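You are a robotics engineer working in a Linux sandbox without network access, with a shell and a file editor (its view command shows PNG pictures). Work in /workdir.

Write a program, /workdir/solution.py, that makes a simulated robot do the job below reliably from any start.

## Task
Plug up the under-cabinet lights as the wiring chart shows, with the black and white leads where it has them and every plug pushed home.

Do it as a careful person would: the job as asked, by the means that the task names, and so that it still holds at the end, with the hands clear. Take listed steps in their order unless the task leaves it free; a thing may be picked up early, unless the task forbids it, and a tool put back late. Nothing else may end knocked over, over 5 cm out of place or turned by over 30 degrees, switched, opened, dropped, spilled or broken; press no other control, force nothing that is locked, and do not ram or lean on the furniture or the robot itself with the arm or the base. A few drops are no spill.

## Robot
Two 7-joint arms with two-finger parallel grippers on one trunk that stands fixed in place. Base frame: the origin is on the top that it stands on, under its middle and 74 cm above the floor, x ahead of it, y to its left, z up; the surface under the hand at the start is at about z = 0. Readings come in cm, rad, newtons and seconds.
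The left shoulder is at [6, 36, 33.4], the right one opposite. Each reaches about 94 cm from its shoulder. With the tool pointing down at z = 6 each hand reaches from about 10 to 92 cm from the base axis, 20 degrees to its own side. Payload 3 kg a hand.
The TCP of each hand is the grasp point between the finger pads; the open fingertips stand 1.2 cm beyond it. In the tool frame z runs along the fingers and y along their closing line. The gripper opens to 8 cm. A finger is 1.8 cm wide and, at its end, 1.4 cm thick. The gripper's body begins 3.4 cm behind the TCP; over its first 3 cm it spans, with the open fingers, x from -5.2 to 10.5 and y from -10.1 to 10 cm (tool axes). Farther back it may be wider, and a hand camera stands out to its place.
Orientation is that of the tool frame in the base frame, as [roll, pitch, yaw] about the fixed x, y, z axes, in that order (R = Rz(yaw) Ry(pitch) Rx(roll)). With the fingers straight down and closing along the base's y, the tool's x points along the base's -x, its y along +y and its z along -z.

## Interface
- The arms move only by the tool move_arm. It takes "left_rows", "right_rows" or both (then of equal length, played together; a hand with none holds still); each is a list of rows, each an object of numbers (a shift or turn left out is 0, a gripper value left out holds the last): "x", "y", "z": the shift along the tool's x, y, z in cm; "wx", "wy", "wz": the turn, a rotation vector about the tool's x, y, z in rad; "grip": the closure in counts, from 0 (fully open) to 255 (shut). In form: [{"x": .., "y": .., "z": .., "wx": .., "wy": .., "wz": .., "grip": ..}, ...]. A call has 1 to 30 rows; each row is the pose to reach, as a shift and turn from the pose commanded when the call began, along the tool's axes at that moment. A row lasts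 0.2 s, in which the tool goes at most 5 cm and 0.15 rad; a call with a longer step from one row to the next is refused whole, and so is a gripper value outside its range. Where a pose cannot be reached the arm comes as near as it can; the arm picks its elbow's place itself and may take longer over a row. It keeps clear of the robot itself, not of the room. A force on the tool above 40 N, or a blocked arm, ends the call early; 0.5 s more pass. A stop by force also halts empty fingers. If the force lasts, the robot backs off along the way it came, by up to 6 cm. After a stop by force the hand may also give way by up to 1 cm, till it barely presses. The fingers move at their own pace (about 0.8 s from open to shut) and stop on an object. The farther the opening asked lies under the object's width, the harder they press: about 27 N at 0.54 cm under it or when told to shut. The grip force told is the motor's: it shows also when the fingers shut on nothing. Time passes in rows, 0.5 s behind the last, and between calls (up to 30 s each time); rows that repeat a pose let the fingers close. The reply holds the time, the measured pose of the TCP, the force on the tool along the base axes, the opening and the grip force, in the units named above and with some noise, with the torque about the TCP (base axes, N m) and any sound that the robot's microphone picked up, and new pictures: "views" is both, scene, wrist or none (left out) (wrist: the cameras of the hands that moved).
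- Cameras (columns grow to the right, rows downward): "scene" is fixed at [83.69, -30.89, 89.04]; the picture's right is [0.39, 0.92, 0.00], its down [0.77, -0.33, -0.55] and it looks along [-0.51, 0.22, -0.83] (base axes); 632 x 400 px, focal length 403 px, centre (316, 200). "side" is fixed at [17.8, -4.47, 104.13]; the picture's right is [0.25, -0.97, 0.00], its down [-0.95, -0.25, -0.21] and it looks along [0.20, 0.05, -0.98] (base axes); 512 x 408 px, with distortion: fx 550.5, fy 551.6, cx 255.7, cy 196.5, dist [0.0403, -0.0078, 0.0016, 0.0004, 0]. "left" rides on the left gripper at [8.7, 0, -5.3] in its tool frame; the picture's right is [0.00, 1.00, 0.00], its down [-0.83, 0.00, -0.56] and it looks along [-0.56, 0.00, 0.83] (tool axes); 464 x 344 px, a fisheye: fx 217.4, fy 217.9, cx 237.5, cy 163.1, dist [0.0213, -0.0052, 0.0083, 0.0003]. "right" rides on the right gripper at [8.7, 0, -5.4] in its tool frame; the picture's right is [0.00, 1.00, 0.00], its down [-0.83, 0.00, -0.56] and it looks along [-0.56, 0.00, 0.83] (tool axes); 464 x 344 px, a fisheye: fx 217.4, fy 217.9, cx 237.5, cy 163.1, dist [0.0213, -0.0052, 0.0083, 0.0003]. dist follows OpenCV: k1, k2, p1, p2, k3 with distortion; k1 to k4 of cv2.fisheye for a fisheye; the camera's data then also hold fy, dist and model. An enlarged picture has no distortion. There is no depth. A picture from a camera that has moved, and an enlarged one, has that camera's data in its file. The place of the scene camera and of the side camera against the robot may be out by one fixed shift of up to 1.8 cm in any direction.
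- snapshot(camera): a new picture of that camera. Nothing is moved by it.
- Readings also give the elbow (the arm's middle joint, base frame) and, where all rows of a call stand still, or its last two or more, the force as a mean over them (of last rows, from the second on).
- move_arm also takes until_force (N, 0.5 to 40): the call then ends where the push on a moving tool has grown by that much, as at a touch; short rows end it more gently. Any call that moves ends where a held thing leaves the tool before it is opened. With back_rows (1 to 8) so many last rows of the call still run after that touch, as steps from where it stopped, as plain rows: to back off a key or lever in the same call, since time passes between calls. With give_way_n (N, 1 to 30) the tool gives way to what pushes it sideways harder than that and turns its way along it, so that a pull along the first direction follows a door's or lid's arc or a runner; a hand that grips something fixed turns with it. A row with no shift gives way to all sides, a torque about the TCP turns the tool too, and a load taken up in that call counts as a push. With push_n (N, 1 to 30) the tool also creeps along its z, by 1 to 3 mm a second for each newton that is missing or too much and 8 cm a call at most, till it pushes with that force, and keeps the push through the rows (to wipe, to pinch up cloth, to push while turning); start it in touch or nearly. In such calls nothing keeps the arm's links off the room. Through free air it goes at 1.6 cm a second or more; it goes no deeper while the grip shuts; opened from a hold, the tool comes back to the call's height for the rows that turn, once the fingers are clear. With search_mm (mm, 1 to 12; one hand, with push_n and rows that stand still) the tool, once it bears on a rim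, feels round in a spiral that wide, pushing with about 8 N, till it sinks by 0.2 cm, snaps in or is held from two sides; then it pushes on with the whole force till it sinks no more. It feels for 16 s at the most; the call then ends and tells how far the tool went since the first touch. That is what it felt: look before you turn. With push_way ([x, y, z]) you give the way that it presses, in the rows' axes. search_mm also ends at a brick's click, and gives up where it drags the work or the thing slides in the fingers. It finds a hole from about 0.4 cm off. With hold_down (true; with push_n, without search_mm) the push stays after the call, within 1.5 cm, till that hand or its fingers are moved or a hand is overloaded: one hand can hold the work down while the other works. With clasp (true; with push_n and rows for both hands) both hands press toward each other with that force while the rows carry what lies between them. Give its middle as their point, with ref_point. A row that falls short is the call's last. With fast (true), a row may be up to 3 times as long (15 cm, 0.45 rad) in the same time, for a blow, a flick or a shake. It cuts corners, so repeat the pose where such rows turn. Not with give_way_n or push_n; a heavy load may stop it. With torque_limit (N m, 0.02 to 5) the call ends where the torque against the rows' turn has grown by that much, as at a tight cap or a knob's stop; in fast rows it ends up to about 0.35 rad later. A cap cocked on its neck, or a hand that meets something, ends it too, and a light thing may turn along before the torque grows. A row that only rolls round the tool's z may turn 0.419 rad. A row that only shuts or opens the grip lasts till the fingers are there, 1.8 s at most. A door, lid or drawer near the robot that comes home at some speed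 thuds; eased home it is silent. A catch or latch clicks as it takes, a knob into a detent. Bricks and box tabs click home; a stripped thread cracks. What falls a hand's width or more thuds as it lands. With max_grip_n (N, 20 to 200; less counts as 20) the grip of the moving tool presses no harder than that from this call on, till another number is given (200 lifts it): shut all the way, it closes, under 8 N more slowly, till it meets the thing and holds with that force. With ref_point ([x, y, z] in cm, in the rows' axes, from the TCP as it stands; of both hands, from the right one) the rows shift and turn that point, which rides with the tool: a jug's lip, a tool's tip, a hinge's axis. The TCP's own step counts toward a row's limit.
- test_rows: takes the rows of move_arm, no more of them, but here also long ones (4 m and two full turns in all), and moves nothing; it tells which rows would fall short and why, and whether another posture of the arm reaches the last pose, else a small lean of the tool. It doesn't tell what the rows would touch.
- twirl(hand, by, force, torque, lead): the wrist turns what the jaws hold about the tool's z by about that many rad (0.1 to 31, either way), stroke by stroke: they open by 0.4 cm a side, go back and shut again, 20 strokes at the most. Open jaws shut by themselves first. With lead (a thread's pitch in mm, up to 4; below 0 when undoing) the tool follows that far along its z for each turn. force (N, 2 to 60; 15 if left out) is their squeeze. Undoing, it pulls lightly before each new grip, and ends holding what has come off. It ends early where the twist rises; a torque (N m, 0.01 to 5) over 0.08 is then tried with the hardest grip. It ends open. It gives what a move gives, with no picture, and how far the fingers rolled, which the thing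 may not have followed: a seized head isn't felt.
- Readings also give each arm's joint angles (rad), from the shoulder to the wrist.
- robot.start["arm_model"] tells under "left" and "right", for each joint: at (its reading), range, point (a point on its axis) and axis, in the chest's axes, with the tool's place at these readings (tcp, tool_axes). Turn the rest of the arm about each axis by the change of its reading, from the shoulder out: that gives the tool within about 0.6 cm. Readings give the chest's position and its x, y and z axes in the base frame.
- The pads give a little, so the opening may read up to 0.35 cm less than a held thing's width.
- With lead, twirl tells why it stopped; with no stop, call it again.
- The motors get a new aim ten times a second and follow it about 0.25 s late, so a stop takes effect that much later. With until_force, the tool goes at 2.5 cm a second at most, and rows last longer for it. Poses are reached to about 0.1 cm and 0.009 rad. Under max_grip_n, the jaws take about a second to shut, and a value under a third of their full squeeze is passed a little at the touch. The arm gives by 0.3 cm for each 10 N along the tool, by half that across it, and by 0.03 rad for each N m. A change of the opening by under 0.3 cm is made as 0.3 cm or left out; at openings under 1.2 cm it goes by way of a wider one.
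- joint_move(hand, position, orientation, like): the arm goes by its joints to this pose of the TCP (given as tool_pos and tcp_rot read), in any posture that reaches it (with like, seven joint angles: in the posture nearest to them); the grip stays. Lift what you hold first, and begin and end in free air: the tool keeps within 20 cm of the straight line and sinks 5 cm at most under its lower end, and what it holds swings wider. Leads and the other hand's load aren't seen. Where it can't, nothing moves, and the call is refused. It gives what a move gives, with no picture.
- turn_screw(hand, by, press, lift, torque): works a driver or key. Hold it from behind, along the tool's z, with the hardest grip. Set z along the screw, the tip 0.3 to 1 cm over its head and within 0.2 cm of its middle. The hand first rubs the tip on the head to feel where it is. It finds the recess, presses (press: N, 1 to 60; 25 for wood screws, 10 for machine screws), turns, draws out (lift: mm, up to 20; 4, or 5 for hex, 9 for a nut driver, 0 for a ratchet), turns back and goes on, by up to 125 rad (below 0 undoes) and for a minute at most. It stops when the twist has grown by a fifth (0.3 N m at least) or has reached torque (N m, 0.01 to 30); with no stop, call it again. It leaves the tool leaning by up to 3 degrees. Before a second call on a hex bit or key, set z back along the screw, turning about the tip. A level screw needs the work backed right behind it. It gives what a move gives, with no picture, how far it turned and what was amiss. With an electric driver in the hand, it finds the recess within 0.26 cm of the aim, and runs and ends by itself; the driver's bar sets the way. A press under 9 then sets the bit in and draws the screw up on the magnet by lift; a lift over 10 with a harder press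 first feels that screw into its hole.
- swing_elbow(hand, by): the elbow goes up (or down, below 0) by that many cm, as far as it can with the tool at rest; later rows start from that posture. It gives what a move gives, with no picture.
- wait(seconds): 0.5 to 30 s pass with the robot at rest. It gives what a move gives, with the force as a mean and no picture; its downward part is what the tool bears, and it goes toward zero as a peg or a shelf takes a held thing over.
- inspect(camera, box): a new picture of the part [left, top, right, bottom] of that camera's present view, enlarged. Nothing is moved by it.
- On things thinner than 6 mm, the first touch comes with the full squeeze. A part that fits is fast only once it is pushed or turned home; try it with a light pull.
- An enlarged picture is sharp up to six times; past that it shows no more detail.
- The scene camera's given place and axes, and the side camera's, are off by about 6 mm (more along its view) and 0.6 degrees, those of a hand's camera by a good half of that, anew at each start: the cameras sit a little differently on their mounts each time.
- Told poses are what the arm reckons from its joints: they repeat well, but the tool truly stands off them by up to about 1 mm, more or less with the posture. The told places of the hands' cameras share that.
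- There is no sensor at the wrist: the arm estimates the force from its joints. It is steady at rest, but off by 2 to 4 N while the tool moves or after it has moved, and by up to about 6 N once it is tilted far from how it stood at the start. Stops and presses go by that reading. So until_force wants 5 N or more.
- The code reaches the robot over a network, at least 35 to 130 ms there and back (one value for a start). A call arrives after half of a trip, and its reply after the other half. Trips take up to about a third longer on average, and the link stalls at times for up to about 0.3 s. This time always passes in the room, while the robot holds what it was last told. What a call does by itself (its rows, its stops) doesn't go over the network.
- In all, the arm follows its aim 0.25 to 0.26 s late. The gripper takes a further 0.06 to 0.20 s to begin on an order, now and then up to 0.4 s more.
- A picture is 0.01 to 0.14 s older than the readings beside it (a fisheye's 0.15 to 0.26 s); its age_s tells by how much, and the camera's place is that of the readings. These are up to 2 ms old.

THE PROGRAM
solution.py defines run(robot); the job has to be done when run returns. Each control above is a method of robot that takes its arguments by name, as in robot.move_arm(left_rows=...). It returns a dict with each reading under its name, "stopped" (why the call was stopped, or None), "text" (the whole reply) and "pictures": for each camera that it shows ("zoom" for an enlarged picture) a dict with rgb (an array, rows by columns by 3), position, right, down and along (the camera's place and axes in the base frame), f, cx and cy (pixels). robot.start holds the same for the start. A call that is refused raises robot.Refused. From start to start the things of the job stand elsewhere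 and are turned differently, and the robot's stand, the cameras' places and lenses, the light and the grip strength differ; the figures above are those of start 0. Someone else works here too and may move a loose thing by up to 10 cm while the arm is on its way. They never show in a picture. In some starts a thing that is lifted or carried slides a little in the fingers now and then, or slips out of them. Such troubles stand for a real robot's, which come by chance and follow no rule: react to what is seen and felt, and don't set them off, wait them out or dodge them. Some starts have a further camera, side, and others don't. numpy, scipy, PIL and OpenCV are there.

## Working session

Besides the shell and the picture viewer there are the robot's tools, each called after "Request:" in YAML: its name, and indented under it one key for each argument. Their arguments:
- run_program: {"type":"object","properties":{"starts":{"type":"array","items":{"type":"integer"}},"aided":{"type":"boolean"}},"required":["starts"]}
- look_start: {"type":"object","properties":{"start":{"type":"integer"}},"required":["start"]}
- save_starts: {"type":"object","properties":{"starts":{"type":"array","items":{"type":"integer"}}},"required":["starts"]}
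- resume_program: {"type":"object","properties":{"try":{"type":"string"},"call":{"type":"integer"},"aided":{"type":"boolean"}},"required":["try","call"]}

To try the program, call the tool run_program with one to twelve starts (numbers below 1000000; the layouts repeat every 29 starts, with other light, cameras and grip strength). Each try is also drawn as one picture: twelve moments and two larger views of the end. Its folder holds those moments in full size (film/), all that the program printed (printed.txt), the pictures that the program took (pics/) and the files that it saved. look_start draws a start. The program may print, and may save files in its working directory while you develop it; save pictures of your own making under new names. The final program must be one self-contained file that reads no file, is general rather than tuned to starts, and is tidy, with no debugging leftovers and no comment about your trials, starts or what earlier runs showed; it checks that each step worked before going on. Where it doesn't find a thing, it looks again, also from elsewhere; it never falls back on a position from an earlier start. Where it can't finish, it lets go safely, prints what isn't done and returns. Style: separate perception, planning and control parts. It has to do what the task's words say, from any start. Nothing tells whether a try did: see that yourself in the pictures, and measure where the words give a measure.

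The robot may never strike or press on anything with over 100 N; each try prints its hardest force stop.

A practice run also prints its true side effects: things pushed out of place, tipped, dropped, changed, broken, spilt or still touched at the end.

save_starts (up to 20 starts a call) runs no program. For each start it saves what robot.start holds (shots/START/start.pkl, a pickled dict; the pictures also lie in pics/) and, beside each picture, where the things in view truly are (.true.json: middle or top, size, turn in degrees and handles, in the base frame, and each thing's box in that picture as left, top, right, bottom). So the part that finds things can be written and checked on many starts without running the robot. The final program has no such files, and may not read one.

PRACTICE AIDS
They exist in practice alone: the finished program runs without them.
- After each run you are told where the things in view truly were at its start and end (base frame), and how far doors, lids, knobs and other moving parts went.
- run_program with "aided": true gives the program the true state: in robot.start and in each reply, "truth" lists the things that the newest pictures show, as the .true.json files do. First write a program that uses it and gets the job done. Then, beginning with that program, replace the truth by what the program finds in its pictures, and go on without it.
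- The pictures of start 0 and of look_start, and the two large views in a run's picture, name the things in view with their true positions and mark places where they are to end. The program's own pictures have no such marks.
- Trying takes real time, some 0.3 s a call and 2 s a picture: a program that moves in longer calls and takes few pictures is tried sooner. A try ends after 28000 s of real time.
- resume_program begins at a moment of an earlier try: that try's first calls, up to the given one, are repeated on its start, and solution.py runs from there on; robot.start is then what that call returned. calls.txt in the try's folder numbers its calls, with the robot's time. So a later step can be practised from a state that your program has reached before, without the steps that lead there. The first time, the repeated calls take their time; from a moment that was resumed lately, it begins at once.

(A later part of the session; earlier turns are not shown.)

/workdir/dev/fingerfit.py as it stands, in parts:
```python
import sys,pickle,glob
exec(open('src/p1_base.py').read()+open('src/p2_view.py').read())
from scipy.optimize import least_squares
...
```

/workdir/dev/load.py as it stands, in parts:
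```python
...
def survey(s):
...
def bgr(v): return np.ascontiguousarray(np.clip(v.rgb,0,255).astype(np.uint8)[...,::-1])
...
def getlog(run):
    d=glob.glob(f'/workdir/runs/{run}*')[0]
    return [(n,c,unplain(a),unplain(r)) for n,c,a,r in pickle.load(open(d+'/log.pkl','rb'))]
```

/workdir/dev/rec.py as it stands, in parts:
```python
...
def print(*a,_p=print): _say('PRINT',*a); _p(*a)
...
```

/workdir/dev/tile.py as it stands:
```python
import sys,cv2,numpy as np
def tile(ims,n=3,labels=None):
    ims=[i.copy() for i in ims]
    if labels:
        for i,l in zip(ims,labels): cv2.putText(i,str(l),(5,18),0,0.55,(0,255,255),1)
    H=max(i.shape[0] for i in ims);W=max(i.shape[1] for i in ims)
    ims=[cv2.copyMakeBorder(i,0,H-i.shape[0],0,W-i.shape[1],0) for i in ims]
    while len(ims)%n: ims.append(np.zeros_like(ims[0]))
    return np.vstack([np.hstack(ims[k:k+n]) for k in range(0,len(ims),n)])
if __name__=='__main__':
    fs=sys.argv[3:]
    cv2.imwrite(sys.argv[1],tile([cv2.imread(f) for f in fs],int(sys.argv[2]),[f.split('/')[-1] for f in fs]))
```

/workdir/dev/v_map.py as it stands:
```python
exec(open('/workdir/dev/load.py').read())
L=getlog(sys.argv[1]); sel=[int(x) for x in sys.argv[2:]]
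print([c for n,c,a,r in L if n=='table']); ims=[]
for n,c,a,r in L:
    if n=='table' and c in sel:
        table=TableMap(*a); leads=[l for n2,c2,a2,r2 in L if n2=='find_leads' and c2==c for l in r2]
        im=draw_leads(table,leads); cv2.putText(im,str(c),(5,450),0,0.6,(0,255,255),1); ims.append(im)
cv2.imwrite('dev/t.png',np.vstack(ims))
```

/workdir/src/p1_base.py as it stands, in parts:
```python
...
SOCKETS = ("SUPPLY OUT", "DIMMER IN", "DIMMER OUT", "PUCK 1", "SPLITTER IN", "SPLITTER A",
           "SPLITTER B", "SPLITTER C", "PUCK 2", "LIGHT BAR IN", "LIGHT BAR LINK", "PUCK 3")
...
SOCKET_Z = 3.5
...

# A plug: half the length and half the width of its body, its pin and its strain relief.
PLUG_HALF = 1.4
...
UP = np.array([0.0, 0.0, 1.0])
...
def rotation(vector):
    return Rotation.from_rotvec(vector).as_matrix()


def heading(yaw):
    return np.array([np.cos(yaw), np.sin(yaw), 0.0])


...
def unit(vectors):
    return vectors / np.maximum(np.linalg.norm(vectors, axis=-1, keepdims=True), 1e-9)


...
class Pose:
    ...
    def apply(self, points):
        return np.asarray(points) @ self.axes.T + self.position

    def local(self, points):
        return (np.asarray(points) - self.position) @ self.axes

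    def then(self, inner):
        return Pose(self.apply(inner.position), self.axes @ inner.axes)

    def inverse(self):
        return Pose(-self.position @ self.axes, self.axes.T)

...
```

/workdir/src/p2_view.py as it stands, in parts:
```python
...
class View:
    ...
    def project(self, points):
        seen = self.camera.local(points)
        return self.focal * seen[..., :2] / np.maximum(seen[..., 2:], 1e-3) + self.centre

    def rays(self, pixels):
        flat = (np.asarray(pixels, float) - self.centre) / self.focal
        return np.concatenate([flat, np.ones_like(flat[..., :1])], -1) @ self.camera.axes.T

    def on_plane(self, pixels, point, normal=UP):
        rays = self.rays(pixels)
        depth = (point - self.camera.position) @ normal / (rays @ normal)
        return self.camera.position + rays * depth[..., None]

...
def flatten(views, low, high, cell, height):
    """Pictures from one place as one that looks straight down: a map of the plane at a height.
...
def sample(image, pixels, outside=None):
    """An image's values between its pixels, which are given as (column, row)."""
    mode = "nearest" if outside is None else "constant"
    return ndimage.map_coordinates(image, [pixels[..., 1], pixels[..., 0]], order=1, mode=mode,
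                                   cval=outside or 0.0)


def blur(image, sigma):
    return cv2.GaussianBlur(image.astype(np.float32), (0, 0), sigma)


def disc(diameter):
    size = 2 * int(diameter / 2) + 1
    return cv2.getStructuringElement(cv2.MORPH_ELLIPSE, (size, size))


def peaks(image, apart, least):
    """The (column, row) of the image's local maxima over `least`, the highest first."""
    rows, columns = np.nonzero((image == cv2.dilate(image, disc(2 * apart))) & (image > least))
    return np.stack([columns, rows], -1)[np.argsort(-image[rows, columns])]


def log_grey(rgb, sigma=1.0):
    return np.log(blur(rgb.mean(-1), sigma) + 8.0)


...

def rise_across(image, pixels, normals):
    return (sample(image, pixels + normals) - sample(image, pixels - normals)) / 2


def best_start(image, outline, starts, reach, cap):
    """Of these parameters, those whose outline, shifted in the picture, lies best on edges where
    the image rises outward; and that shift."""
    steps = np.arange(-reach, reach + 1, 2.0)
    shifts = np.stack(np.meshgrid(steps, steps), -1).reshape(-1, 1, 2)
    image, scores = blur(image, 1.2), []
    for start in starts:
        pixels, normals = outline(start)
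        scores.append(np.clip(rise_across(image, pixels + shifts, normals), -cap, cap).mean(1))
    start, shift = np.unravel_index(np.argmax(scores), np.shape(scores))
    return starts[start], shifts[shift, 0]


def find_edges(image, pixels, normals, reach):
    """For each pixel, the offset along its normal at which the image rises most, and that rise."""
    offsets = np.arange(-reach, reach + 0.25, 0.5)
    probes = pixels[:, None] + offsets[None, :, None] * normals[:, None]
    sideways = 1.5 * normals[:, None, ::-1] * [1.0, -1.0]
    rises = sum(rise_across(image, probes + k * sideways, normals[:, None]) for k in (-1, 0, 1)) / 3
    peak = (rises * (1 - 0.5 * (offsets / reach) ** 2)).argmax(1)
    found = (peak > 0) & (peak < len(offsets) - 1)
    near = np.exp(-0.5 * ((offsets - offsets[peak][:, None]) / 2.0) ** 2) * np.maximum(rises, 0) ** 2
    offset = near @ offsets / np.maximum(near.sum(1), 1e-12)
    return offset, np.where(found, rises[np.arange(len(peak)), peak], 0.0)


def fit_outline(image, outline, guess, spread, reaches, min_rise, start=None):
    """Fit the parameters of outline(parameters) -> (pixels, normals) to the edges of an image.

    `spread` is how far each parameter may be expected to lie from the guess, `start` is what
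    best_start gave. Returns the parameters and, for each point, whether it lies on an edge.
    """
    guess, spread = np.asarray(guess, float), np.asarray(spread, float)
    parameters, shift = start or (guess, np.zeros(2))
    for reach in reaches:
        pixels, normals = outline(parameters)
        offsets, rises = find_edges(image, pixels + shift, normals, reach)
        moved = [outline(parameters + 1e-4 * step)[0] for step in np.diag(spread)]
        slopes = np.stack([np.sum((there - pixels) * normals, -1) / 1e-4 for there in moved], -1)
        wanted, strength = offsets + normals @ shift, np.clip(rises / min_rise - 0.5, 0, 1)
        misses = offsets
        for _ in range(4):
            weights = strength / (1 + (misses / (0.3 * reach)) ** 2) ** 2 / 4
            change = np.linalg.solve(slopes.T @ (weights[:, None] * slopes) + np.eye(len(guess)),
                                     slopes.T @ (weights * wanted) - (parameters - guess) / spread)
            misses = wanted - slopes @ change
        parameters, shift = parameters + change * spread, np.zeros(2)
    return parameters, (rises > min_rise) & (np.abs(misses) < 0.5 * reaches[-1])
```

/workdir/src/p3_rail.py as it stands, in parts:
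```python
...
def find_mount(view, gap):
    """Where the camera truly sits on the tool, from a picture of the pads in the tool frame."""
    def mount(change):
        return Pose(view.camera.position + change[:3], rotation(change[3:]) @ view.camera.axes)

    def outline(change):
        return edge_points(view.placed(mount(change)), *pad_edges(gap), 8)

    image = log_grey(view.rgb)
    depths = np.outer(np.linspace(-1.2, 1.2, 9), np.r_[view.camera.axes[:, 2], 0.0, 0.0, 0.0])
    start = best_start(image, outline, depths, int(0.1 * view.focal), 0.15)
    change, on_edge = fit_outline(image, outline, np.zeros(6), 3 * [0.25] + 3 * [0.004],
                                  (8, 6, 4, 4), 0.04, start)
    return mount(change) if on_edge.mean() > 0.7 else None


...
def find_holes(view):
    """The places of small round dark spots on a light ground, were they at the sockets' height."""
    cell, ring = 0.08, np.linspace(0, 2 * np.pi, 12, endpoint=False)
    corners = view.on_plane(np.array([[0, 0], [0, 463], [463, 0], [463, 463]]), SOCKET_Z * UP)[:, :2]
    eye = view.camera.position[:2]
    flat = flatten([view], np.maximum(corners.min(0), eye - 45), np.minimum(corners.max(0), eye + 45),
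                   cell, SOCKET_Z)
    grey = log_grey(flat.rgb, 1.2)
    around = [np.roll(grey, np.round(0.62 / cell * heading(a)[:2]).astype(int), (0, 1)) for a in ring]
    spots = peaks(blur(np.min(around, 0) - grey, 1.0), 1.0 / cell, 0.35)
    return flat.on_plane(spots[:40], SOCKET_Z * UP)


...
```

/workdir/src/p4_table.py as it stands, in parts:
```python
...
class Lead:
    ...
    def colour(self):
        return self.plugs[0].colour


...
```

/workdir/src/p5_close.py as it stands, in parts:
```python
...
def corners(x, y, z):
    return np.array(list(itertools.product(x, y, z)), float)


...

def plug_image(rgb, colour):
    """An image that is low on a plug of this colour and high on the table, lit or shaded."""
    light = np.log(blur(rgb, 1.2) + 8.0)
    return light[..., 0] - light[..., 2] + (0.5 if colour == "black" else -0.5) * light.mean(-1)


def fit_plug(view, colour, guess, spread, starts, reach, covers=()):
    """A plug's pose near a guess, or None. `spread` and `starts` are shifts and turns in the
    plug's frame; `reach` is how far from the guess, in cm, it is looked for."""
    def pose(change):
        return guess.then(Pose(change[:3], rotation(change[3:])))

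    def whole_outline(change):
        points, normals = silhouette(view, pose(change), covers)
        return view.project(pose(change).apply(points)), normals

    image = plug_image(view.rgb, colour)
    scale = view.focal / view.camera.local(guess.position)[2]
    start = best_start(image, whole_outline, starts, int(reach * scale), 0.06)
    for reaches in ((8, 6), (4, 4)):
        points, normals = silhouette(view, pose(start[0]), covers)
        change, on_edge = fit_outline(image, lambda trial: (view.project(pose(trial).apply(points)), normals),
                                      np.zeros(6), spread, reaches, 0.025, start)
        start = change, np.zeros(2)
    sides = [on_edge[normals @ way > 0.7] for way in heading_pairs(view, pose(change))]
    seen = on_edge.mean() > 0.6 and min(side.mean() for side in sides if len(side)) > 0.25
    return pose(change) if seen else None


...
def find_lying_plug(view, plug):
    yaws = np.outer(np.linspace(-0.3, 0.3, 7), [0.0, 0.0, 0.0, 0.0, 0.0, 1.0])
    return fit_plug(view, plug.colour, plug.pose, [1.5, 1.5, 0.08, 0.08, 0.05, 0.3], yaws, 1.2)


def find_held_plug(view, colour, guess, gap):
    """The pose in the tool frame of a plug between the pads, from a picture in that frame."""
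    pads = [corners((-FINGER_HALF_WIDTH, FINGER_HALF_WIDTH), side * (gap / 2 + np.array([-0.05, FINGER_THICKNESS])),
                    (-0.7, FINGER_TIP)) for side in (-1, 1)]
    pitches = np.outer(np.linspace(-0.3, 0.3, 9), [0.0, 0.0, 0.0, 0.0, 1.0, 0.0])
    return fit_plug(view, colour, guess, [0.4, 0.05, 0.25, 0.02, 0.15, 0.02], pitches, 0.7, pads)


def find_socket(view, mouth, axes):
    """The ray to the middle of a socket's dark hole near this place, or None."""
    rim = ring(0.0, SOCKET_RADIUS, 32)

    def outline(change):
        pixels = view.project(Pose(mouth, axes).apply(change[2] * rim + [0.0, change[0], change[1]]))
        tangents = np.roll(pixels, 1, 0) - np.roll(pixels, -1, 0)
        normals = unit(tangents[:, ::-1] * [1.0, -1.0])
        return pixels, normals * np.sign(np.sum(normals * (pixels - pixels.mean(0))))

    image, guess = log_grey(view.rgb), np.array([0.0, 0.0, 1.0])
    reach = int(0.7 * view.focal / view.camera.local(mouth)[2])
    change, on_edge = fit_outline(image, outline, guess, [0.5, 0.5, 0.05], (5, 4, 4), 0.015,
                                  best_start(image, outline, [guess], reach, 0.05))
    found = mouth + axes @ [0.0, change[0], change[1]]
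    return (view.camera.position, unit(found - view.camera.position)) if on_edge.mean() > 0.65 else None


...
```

View /workdir/dev/t.png

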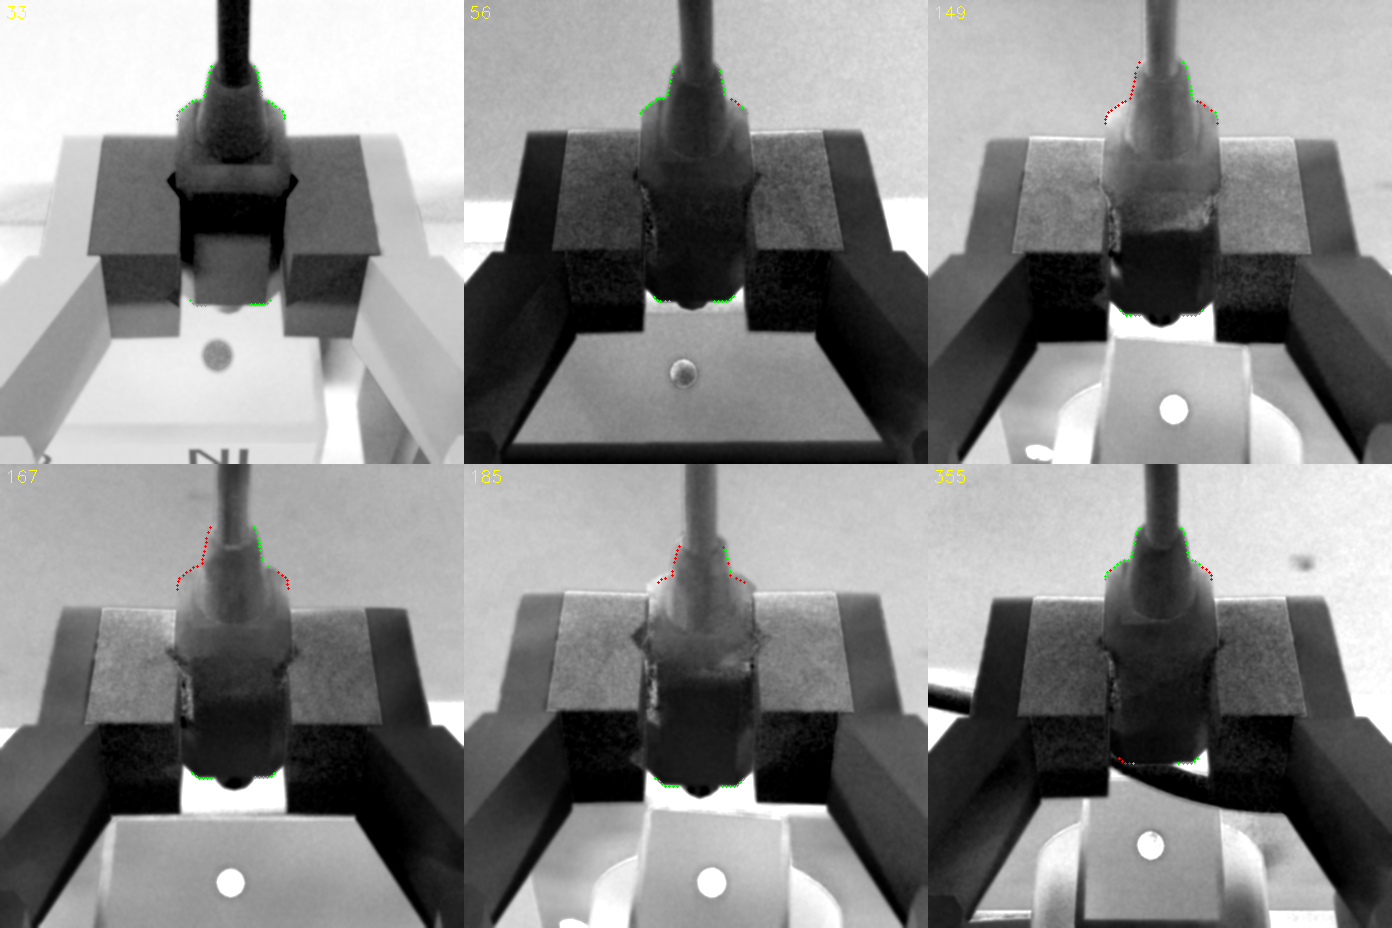

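```bash
cd /workdir && python3 - <<'E'
import re
p='src/p2_view.py'; s=open(p).read()
s=s.replace('''def rise_across(image, pixels, normals):
    return (sample(image, pixels + normals) - sample(image, pixels - normals)) / 2


def best_start(image, outline, starts, reach, cap):
    """Of these parameters, those whose outline, shifted in the picture, lies best on edges where
    the image rises outward; and that shift."""''','''def rise_across(images, pixels, normals):
    """The steepest rise that any of these images has along the normals."""
    return np.max([sample(image, pixels + normals) - sample(image, pixels - normals) for image in images], 0) / 2


def best_start(images, outline, starts, reach, cap):
    """Of these parameters, those whose outline, shifted in the picture, lies best on edges where
    an image rises outward; and that shift."""''')
s=s.replace("image, scores = blur(image, 1.2), []","images, scores = [blur(image, 1.2) for image in images], []")
s=s.replace("rise_across(image, pixels + shifts","rise_across(images, pixels + shifts")
s=s.replace("def find_edges(image, ","def find_edges(images, ").replace("at which the image rises most","at which an image rises most")
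s=s.replace("rise_across(image, probes","rise_across(images, probes")
s=s.replace("def fit_outline(image, ","def fit_outline(images, ").replace("to the edges of an image.","to the edges of images.")
s=s.replace("find_edges(image, pixels + shift","find_edges(images, pixels + shift")
open(p,'w').write(s)
p='src/p3_rail.py'; s=open(p).read()
s=s.replace("    image = log_grey(view.rgb)\n","    images = [log_grey(view.rgb)]\n").replace("best_start(image, outline, depths","best_start(images, outline, depths").replace("fit_outline(image, outline, np.zeros(6)","fit_outline(images, outline, np.zeros(6)")
s=s.replace('''    corners = view.on_plane(np.array([[0, 0], [0, 463], [463, 0], [463, 463]]), SOCKET_Z * UP)[:, :2]
    eye = view.camera.position[:2]
    flat = flatten([view], np.maximum(corners.min(0), eye - 45), np.minimum(corners.max(0), eye + 45),
''','''    frame = np.array([[0, 0], [0, 1], [1, 0], [1, 1]]) * view.rgb.shape[1::-1]
    bounds, eye = view.on_plane(frame, SOCKET_Z * UP)[:, :2], view.camera.position[:2]
    flat = flatten([view], np.maximum(bounds.min(0), eye - 45), np.minimum(bounds.max(0), eye + 45),
''')
open(p,'w').write(s)
p='src/p5_close.py'; s=open(p).read()
s=s.replace('''def plug_image(rgb, colour):
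    """An image that is low on a plug of this colour and high on the table, lit or shaded."""
    light = np.log(blur(rgb, 1.2) + 8.0)
    return light[..., 0] - light[..., 2] + (0.5 if colour == "black" else -0.5) * light.mean(-1)


def fit_plug(view, colour, guess, spread, starts, reach, covers=()):
    """A plug's pose near a guess, or None. `spread` and `starts` are shifts and turns in the
    plug's frame; `reach` is how far from the guess, in cm, it is looked for."""''','''def fit_plug(view, shades, guess, spread, starts, reach, covers=()):
    """A plug's pose near a guess, or None. The plug is paler than the table, and black or white as
    `shades` allows. `spread` and `starts` are shifts and turns in the plug's frame; `reach` is how
    far from the guess, in cm, it is looked for."""''')
s=s.replace("    image = plug_image(view.rgb, colour)\n",'''    light = np.log(blur(view.rgb, 1.2) + 8.0)
    images = [light[..., 0] - light[..., 2] + {"black": 0.5, "white": -0.5}[shade] * light.mean(-1)
              for shade in shades]
''')
s=s.replace("best_start(image, whole_outline","best_start(images, whole_outline").replace("fit_outline(image, lambda trial","fit_outline(images, lambda trial")
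s=s.replace("fit_plug(view, plug.colour, plug.pose,","fit_plug(view, [plug.colour], plug.pose,").replace("fit_plug(view, colour, guess, [0.4",'fit_plug(view, {colour, "black"}, guess, [0.4')
s=s.replace("    image, guess = log_grey(view.rgb), np.array","    images, guess = [log_grey(view.rgb)], np.array").replace("fit_outline(image, outline, guess, [0.5","fit_outline(images, outline, guess, [0.5").replace("best_start(image, outline, [guess]","best_start(images, outline, [guess]")
open(p,'w').write(s)
E
cat > dev/t_held.py <<'E'
exec(open('/workdir/dev/load.py').read())
L=[x for r in sys.argv[1:] for x in getlog(r)]
_fo=fit_outline; last={}
def fit_outline(image,outline,*a):
    r=_fo(image,outline,*a); last['r']=r; last['o']=outline(r[0]); last['im']=image; return r
rng=np.random.default_rng(0)
for n,c,a,r in L:
    if n!='find_held_plug': continue
    r2=find_held_plug(*a); ch,on=last['r']; px,nm=last['o']
    o,ri=find_edges(last['im'],px,nm,4)
    out=[]
    for k in range(4):
        d=np.array([rng.uniform(-.4,.4),0,rng.uniform(-.3,.3),0,rng.uniform(-.25,.25),0])
        r3=find_held_plug(a[0],a[1],a[2].then(Pose(d[:3],rotation(d[3:]))),a[3])
        if r3 is None: out.append('NONE'); continue
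        e=a[2].inverse().then(r3); out.append(np.r_[e.apply([2.4,0,0])[[0,2]]-[2.4,0],np.degrees(Rotation.from_matrix(e.axes).as_rotvec()[1]).round(0)])
    print(c,a[1],r2 is not None,ch[[0,2]],np.degrees(ch[4]).round(1),on.mean().round(2),len(on),np.percentile(ri,[25,50]).round(3)*100,*out)
E
python3 dev/t_held.py 013
```

```text
33 black True [-0. -0.] -1.3 1.0 41 [10.5 15.9] [ 0.11  0.04 -3.  ] [-0.14  0.08  0.  ] [-0.04  0.06 -1.  ] [ 0.07  0.04 -2.  ]
56 white True [-0.08  0.01] 0.9 1.0 39 [5.8 6.7] [ 0.04 -0.04 -1.  ] [-0.16 -0.01  2.  ] [-0.01 -0.03 -0.  ] [-0.15 -0.01  2.  ]
79 black True [-0.05  0.06] -0.3 1.0 40 [10.3 15.8] [-0.08  0.08  0.  ] [-0.04  0.07 -0.  ] [ 0.1   0.06 -2.  ] [ 0.01  0.06 -1.  ]
102 white True [-0.04 -0.01] 0.5 1.0 39 [5.  6.6] [-0.17 -0.01  2.  ] [-0.05 -0.03  1.  ] [-0.   -0.04  0.  ] [ 0.01 -0.04 -0.  ]
126 white True [-0.03  0.01] 1.4 0.89 44 [5.  5.6] [-0.2  0.   3. ] [-0.11 -0.02  2.  ] [ 0.06 -0.06  0.  ] [ 0.17 -0.08 -2.  ]
149 white True [-0.08  0.05] 1.5 0.88 43 [4.3 4.9] [ 0.08 -0.04 -1.  ] [-0.07 -0.01  1.  ] [-0.24  0.03  3.  ] NONE
167 white True [-0.06  0.03] 1.5 0.85 46 [3.2 4.5] [-0.27  0.02  4.  ] [-0.15 -0.01  3.  ] NONE NONE
185 white True [0.02 0.08] 1.4 0.92 36 [4.7 6.9] [-0.1   0.05  3.  ] [ 0.15 -0.02  0.  ] [0.06 0.01 1.  ] [-0.13  0.05  3.  ]
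203 white True [-0.01  0.01] 1.4 0.78 46 [2.9 4.1] [ 0.2  -0.21 21.  ] [ 0.05 -0.06  1.  ] [-0.03 -0.04  2.  ] NONE
221 white True [-0.02  0.08] 1.9 0.88 42 [4.1 5. ] NONE [ 0.02  0.64 -7.  ] NONE [-0.13  0.03  3.  ]
244 white True [-0.08  0.05] 1.2 0.98 40 [4.7 6.4] [-0.12  0.01  2.  ] [ 0.1  -0.03 -1.  ] [ 0.22 -0.05 -3.  ] [-0.11  0.    1.  ]
268 black True [-0.07  0.06] -1.1 1.0 37 [11.5 15.9] [-0.01  0.1  -2.  ] [-0.13  0.12 -1.  ] [ 0.01  0.1  -2.  ] [-0.08  0.11 -1.  ]
292 white True [-0.03  0.08] 1.9 0.79 48 [3.9 4.7] [-0.09  0.01  2.  ] NONE [-0.04  0.    2.  ] [-0.01 -0.01  2.  ]
310 white True [-0.03  0.05] 1.9 0.8 40 [3.6 4.5] [ 0.07 -0.05  1.  ] NONE [-0.22  0.02  4.  ] NONE
355 white True [-0.01 -0.06] 0.8 0.9 40 [5.  7.1] [ 0.09 -0.11 -1.  ] [ 0.18 -0.12 -2.  ] [-0.03 -0.1   1.  ] [-0.04 -0.09  1.  ]
```

```bash
cd /workdir && python3 dev/v_map.py 013 319 369
```

```text
[23, 47, 70, 93, 116, 140, 158, 176, 194, 212, 235, 258, 282, 301, 319, 333, 346, 369]
```

View /workdir/dev/t.png

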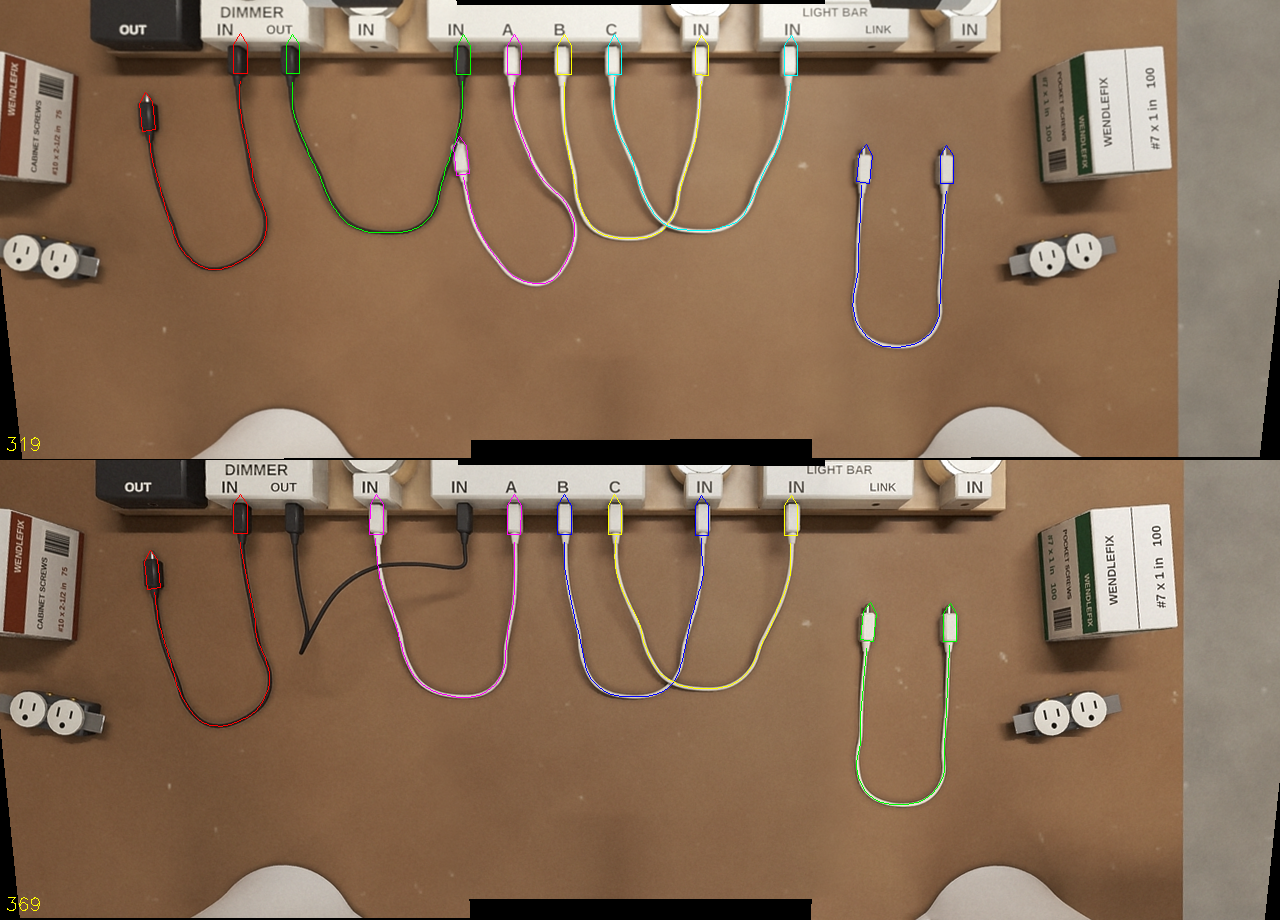

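```bash
cd /workdir
cat > dev/t_chart0.py <<'E'
exec(open('/workdir/dev/load.py').read())
def find_discs(view):
    light=np.log(blur(view.rgb,1.5)+8.0); yellow=(light[...,0]+light[...,1])/2-light[...,2]
    ring=np.linspace(0,2*np.pi,12,endpoint=False)
    sc=np.max([yellow-np.max([np.roll(yellow,np.round(r*heading(a)[:2]).astype(int),(0,1)) for a in ring],0) for r in (9,13,18)],0)
    sc=blur(sc,2.0); p=peaks(sc,10,0.1)[:8]
    return p,sc[p[:,1],p[:,0]]
ims=[]
for s in range(14):
    v=survey(s)['chart','left'][0]; p,q=find_discs(v); print(s,p.tolist(),q)
    if s in (2,5,7):
        d=p[:3][np.argsort(-p[:3,0])].astype(float); r=unit(v.rays(d))
        u=unit(np.cross(np.cross(r[0],r[2]),UP)); u*=np.sign(u@(r[2]-r[0]))
        t=np.linalg.lstsq(np.column_stack([-r[0],r[2]]),u*21,rcond=None)[0]; o=v.camera.position+t[0]*r[0]
        h=np.cross(u,UP); h*=np.sign(h@r[0]); print(o,u)
        for lean in (50,65):
            w=-np.cos(np.radians(lean))*h-np.sin(np.radians(lean))*UP
            a,b=np.meshgrid(np.arange(-11,24,0.05),np.arange(-3,14,0.05))
            px=v.project(o+a[...,None]*u+b[...,None]*w).astype(np.float32)
            ims.append(cv2.remap(bgr(v),px,None,cv2.INTER_CUBIC))
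cv2.imwrite('dev/t.png',tile(ims,2,list(range(len(ims)))))
E
python3 dev/t_chart0.py
```

```text
0 [[221, 297], [121, 309], [22, 293], [384, 291], [289, 92], [55, 49]] [0.35 0.34 0.26 0.14 0.11 0.11]
1 [[384, 292], [269, 293], [177, 294], [427, 127], [162, 94]] [0.36 0.36 0.35 0.14 0.11]
2 [[95, 306], [182, 307], [25, 306], [400, 459], [284, 127], [82, 90]] [0.31 0.3  0.3  0.11 0.11 0.11]
[65.79 -6.71 23.6 ] [-0.01 -1.    0.  ]
3 [[256, 305], [101, 302], [171, 304], [173, 121]] [0.33 0.3  0.3  0.15]
4 [[333, 308], [248, 303], [176, 299], [174, 121], [157, 83]] [0.35 0.34 0.32 0.14 0.11]
5 [[298, 303], [213, 307], [146, 310], [173, 120], [389, 333], [156, 82], [419, 452]] [0.34 0.31 0.29 0.16 0.14 0.12 0.11]
[65.82  8.48 23.29] [ 0.1 -1.  -0. ]
6 [[305, 306], [220, 304], [151, 303], [7, 84], [210, 121], [196, 85]] [0.33 0.31 0.29 0.18 0.17 0.11]
7 [[335, 298], [246, 304], [178, 308], [3, 87], [208, 123], [193, 87]] [0.33 0.32 0.3  0.17 0.15 0.12]
[63.86 13.17 23.34] [ 0.14 -0.99 -0.  ]
8 [[367, 304], [278, 301], [206, 299], [178, 121], [162, 83]] [0.35 0.33 0.31 0.15 0.1 ]
9 [[319, 297], [229, 298], [158, 299], [209, 119], [0, 81], [195, 82], [43, 455], [428, 463]] [0.35 0.33 0.31 0.17 0.17 0.13 0.1  0.1 ]
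10 [[322, 291], [232, 298], [163, 302], [175, 120], [159, 82]] [0.33 0.32 0.31 0.14 0.11]
11 [[285, 303], [201, 300], [131, 299], [78, 82], [15, 81], [285, 117], [368, 312]] [0.34 0.33 0.33 0.13 0.11 0.11 0.11]
12 [[291, 295], [200, 294], [125, 294], [173, 123]] [0.34 0.33 0.32 0.14]
13 [[367, 290], [203, 287], [277, 288], [8, 87], [209, 122], [405, 352], [51, 450], [196, 86]] [0.36 0.33 0.33 0.18 0.16 0.14 0.12 0.11]
```

View /workdir/dev/t.png

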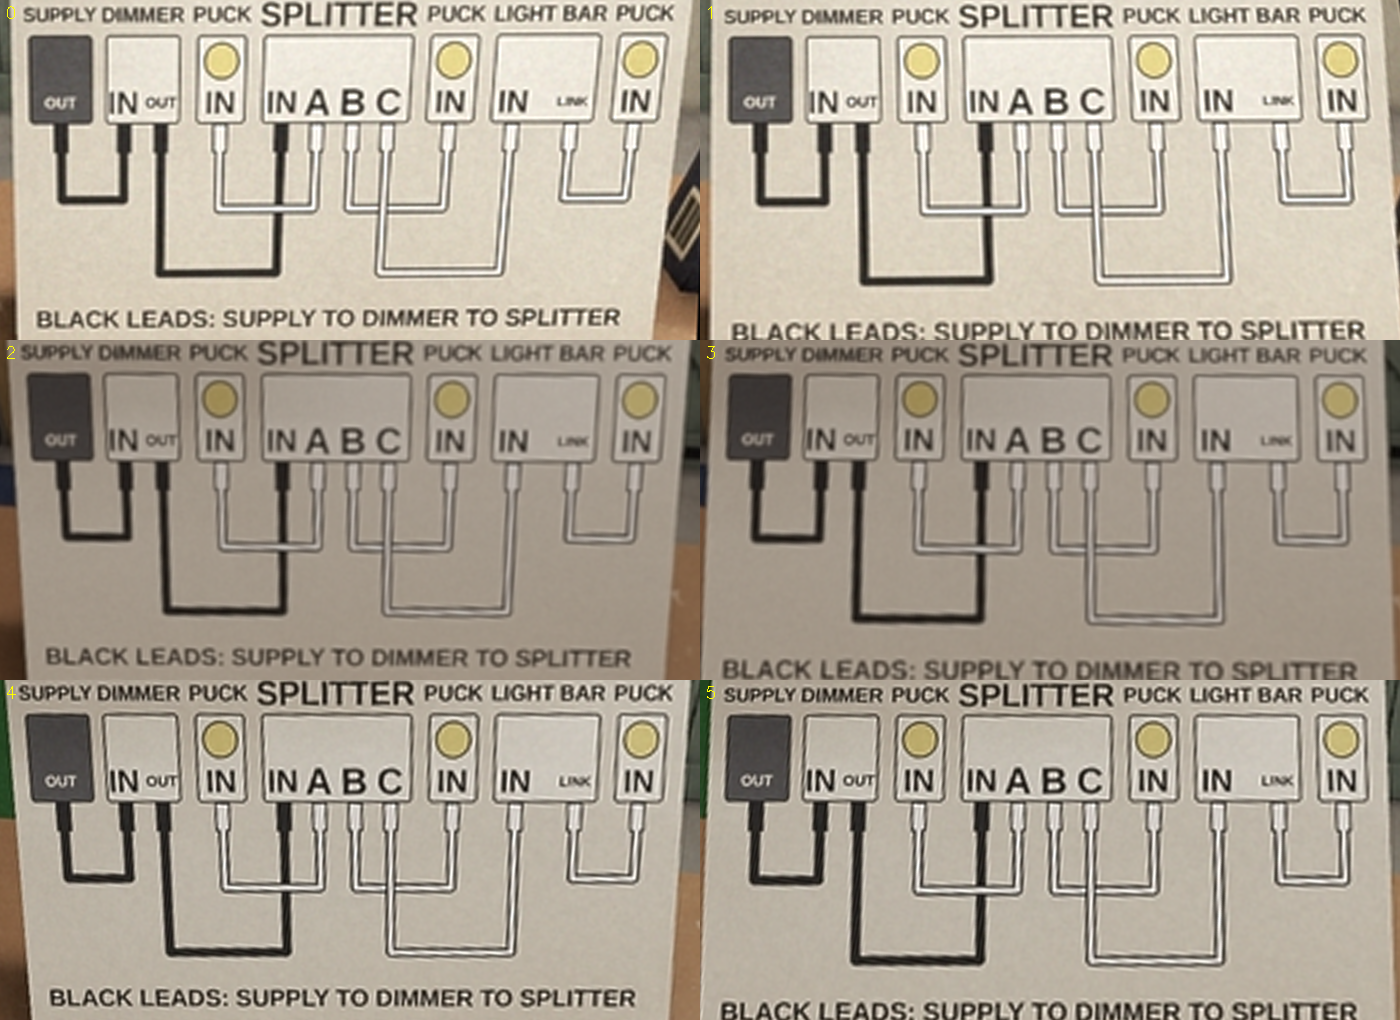

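```bash
cd /workdir && cat > src/p6_chart.py <<'E'
# ======================================================================================
# Perception: the wiring chart
# ======================================================================================

@dataclass
class Wire:
    colour: str
    sockets: tuple


def find_sheets(view, lean):
    """Frames that the chart may have, by the row of its three yellow pucks: x runs along that row
    from the first puck, y down the sheet. The row is level, and its length is made PUCK_ROW."""
    light = np.log(blur(view.rgb, 1.5) + 8.0)
    yellow = light[..., :2].mean(-1) - light[..., 2]
    spots = np.max([yellow - np.max(neighbours(yellow, radius), 0) for radius in (9, 13, 18)], 0)
    rays = unit(view.rays(peaks(blur(spots, 2.0), 10, 0.1)[:6]))
    for first, middle, last in itertools.permutations(rays, 3):
        row = unit(np.cross(UP, np.cross(first, last)))
        near, _ = np.linalg.lstsq(np.column_stack([-first, last]), PUCK_ROW * row, rcond=None)[0]
        down = np.cos(lean) * np.cross(row, UP) - np.sin(lean) * UP
        sheet = Pose(view.camera.position + near * first, np.column_stack([row, down, np.cross(row, down)]))
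        facing = near > 0 and first @ sheet.axes[:, 2] > 0.3
        if facing and row @ np.cross(middle, UP) > 0:
            x, y, _ = sheet.local(view.on_plane(view.project(view.camera.position + middle), sheet.position,
                                                sheet.axes[:, 2]))
            if abs(x / PUCK_ROW - 0.5) < 0.15 and abs(y) < 0.4:
                yield sheet


def runs(flags):
    """The first and the last index of each run of true values."""
    return np.nonzero(np.diff(np.r_[0, flags, 0]))[0].reshape(-1, 2) - [0, 1]


def trace_wires(view, sheet):
    """The wires on a sheet, or None. Each drops from one socket, runs across and rises to another;
    it is drawn solid for a black lead and in outline for a white one."""
    cell, (low, high) = 0.05, CHART_WIRES
    x, y = np.meshgrid(np.arange(low[0], high[0], cell), np.arange(low[1], high[1], cell))
    grey = sample(blur(view.rgb.mean(-1), 0.5), view.project(sheet.apply(np.stack([x, y, 0 * x], -1))))
    shade = grey / np.maximum(cv2.morphologyEx(blur(grey, 2.0), cv2.MORPH_CLOSE, disc(1.4 / cell)), 1.0)
    ink = cv2.morphologyEx(np.uint8(blur(shade, 0.8) < 0.88), cv2.MORPH_CLOSE, np.ones((11, 11), np.uint8))
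    columns = runs(ink[:16].mean(0) > 0.7).mean(1).astype(int)
    if len(columns) != len(SOCKETS):
        return None
    mates, colours = [], []
    for column in columns:
        depth = runs(ink[:, max(column - 6, 0):column + 7].any(1))[0, 1]
        across = runs(ink[max(depth - 10, 0):depth + 1].any(0))
        ends = across[np.abs(across - column).min(1).argmin()]
        mates.append(int(np.abs(columns - ends[np.abs(ends - column).argmax()]).argmin()))
        colours.append("black" if shade[:16, max(column - 2, 0):column + 3].mean() < 0.55 else "white")
    if all(mate != own and mates[mate] == own and colours[mate] == colours[own] for own, mate in enumerate(mates)):
        return [Wire(colours[own], (own, mate)) for own, mate in enumerate(mates) if own < mate]
    return None


def read_chart(view):
    readings = (trace_wires(view, sheet) for lean in CHART_LEANS for sheet in find_sheets(view, lean))
    return next(filter(None, readings), None)


E
python3 - <<'E'
p='/workdir/src/p1_base.py'; s=open(p).read()
s=s.replace('''# A plug: half''','''# The chart draws the sockets in the same order. In units in which its row of pucks has this length,
# the wires lie between these corners, counted from the first puck. It leans at one of these angles.
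PUCK_ROW = 21.0
CHART_WIRES = np.array([[-9.0, 5.2], [22.0, 14.0]])
CHART_LEANS = np.radians([62.0, 70.0, 54.0, 78.0, 46.0])

# A plug: half''')
open(p,'w').write(s)
p='/workdir/src/p2_view.py'; s=open(p).read()
s=s.replace('''def log_grey(''','''def neighbours(image, radius):
    """Copies of an image that show, at each pixel, the values on a ring round it."""
    return [np.roll(image, np.round(radius * heading(angle)[:2]).astype(int), (0, 1))
            for angle in np.linspace(0, 2 * np.pi, 12, endpoint=False)]


def log_grey(''')
open(p,'w').write(s)
p='/workdir/src/p3_rail.py'; s=open(p).read()
s=s.replace("    cell, ring = 0.08, np.linspace(0, 2 * np.pi, 12, endpoint=False)\n","    cell = 0.08\n")
s=s.replace('''    around = [np.roll(grey, np.round(0.62 / cell * heading(a)[:2]).astype(int), (0, 1)) for a in ring]
    spots = peaks(blur(np.min(around, 0) - grey''','''    spots = peaks(blur(np.min(neighbours(grey, 0.62 / cell), 0) - grey''')
open(p,'w').write(s)
E
cat > dev/t_chart.py <<'E'
exec(open('/workdir/dev/load.py').read())
for s in range(14):
    v=survey(s)['chart','left'][0]; t=time.time(); w=read_chart(v); t=time.time()-t
    print(s,len(list(find_sheets(v,1.08))),[int(any(trace_wires(v,sh) for sh in find_sheets(v,l))) for l in CHART_LEANS], w and ' '.join('%s%d-%d'%(x.colour[0],*x.sockets) for x in w),'%.2f'%t)
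E
python3 dev/t_chart.py
```

```text
0 1 [0, 0, 0, 0, 0] None 0.25
1 1 [1, 1, 1, 0, 1] b0-1 b2-4 w3-5 w6-8 w7-9 w10-11 0.03
2 1 [1, 1, 1, 0, 1] b0-1 b2-4 w3-5 w6-8 w7-9 w10-11 0.03
3 1 [0, 0, 0, 0, 0] None 0.18
4 1 [1, 1, 1, 0, 1] b0-1 b2-4 w3-5 w6-8 w7-9 w10-11 0.03
5 1 [1, 1, 1, 1, 1] b0-1 b2-4 w3-5 w6-8 w7-9 w10-11 0.03
6 1 [1, 1, 1, 0, 1] b0-1 b2-4 w3-5 w6-8 w7-9 w10-11 0.03
7 1 [1, 1, 1, 1, 1] b0-1 b2-4 w3-5 w6-8 w7-9 w10-11 0.03
8 1 [1, 1, 1, 0, 0] b0-1 b2-4 w3-5 w6-8 w7-9 w10-11 0.03
9 1 [1, 1, 1, 1, 1] b0-1 b2-4 w3-5 w6-8 w7-9 w10-11 0.03
10 1 [1, 1, 1, 1, 1] b0-1 b2-4 w3-5 w6-8 w7-9 w10-11 0.03
11 1 [1, 1, 1, 0, 1] b0-1 b2-4 w3-5 w6-8 w7-9 w10-11 0.03
12 1 [1, 1, 1, 1, 1] b0-1 b2-4 w3-5 w6-8 w7-9 w10-11 0.03
13 1 [1, 1, 1, 0, 0] b0-1 b2-4 w3-5 w6-8 w7-9 w10-11 0.03
```

```bash
cd /workdir && cat > dev/t_chart1.py <<'E'
exec(open('/workdir/dev/load.py').read())
ims=[]
for s in (0,3,5,8):
    view=survey(s)['chart','left'][0]; sheet=next(find_sheets(view,CHART_LEANS[0]))
    cell, (low, high) = 0.05, CHART_WIRES
    x, y = np.meshgrid(np.arange(low[0], high[0], cell), np.arange(low[1], high[1], cell))
    grey = sample(blur(view.rgb.mean(-1), 0.5), view.project(sheet.apply(np.stack([x, y, 0 * x], -1))))
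    shade = grey / np.maximum(cv2.morphologyEx(blur(grey, 2.0), cv2.MORPH_CLOSE, disc(1.4 / cell)), 1.0)
    ink = cv2.morphologyEx(np.uint8(blur(shade, 0.8) < 0.88), cv2.MORPH_CLOSE, np.ones((11, 11), np.uint8))
    ims+=[cv2.cvtColor(np.uint8(np.clip(a,0,255)),cv2.COLOR_GRAY2BGR) for a in (shade*220,ink*255)]
cv2.imwrite('dev/t.png',tile(ims,2,list(range(len(ims)))))
E
python3 dev/t_chart1.py
```

```text
(no output)
```

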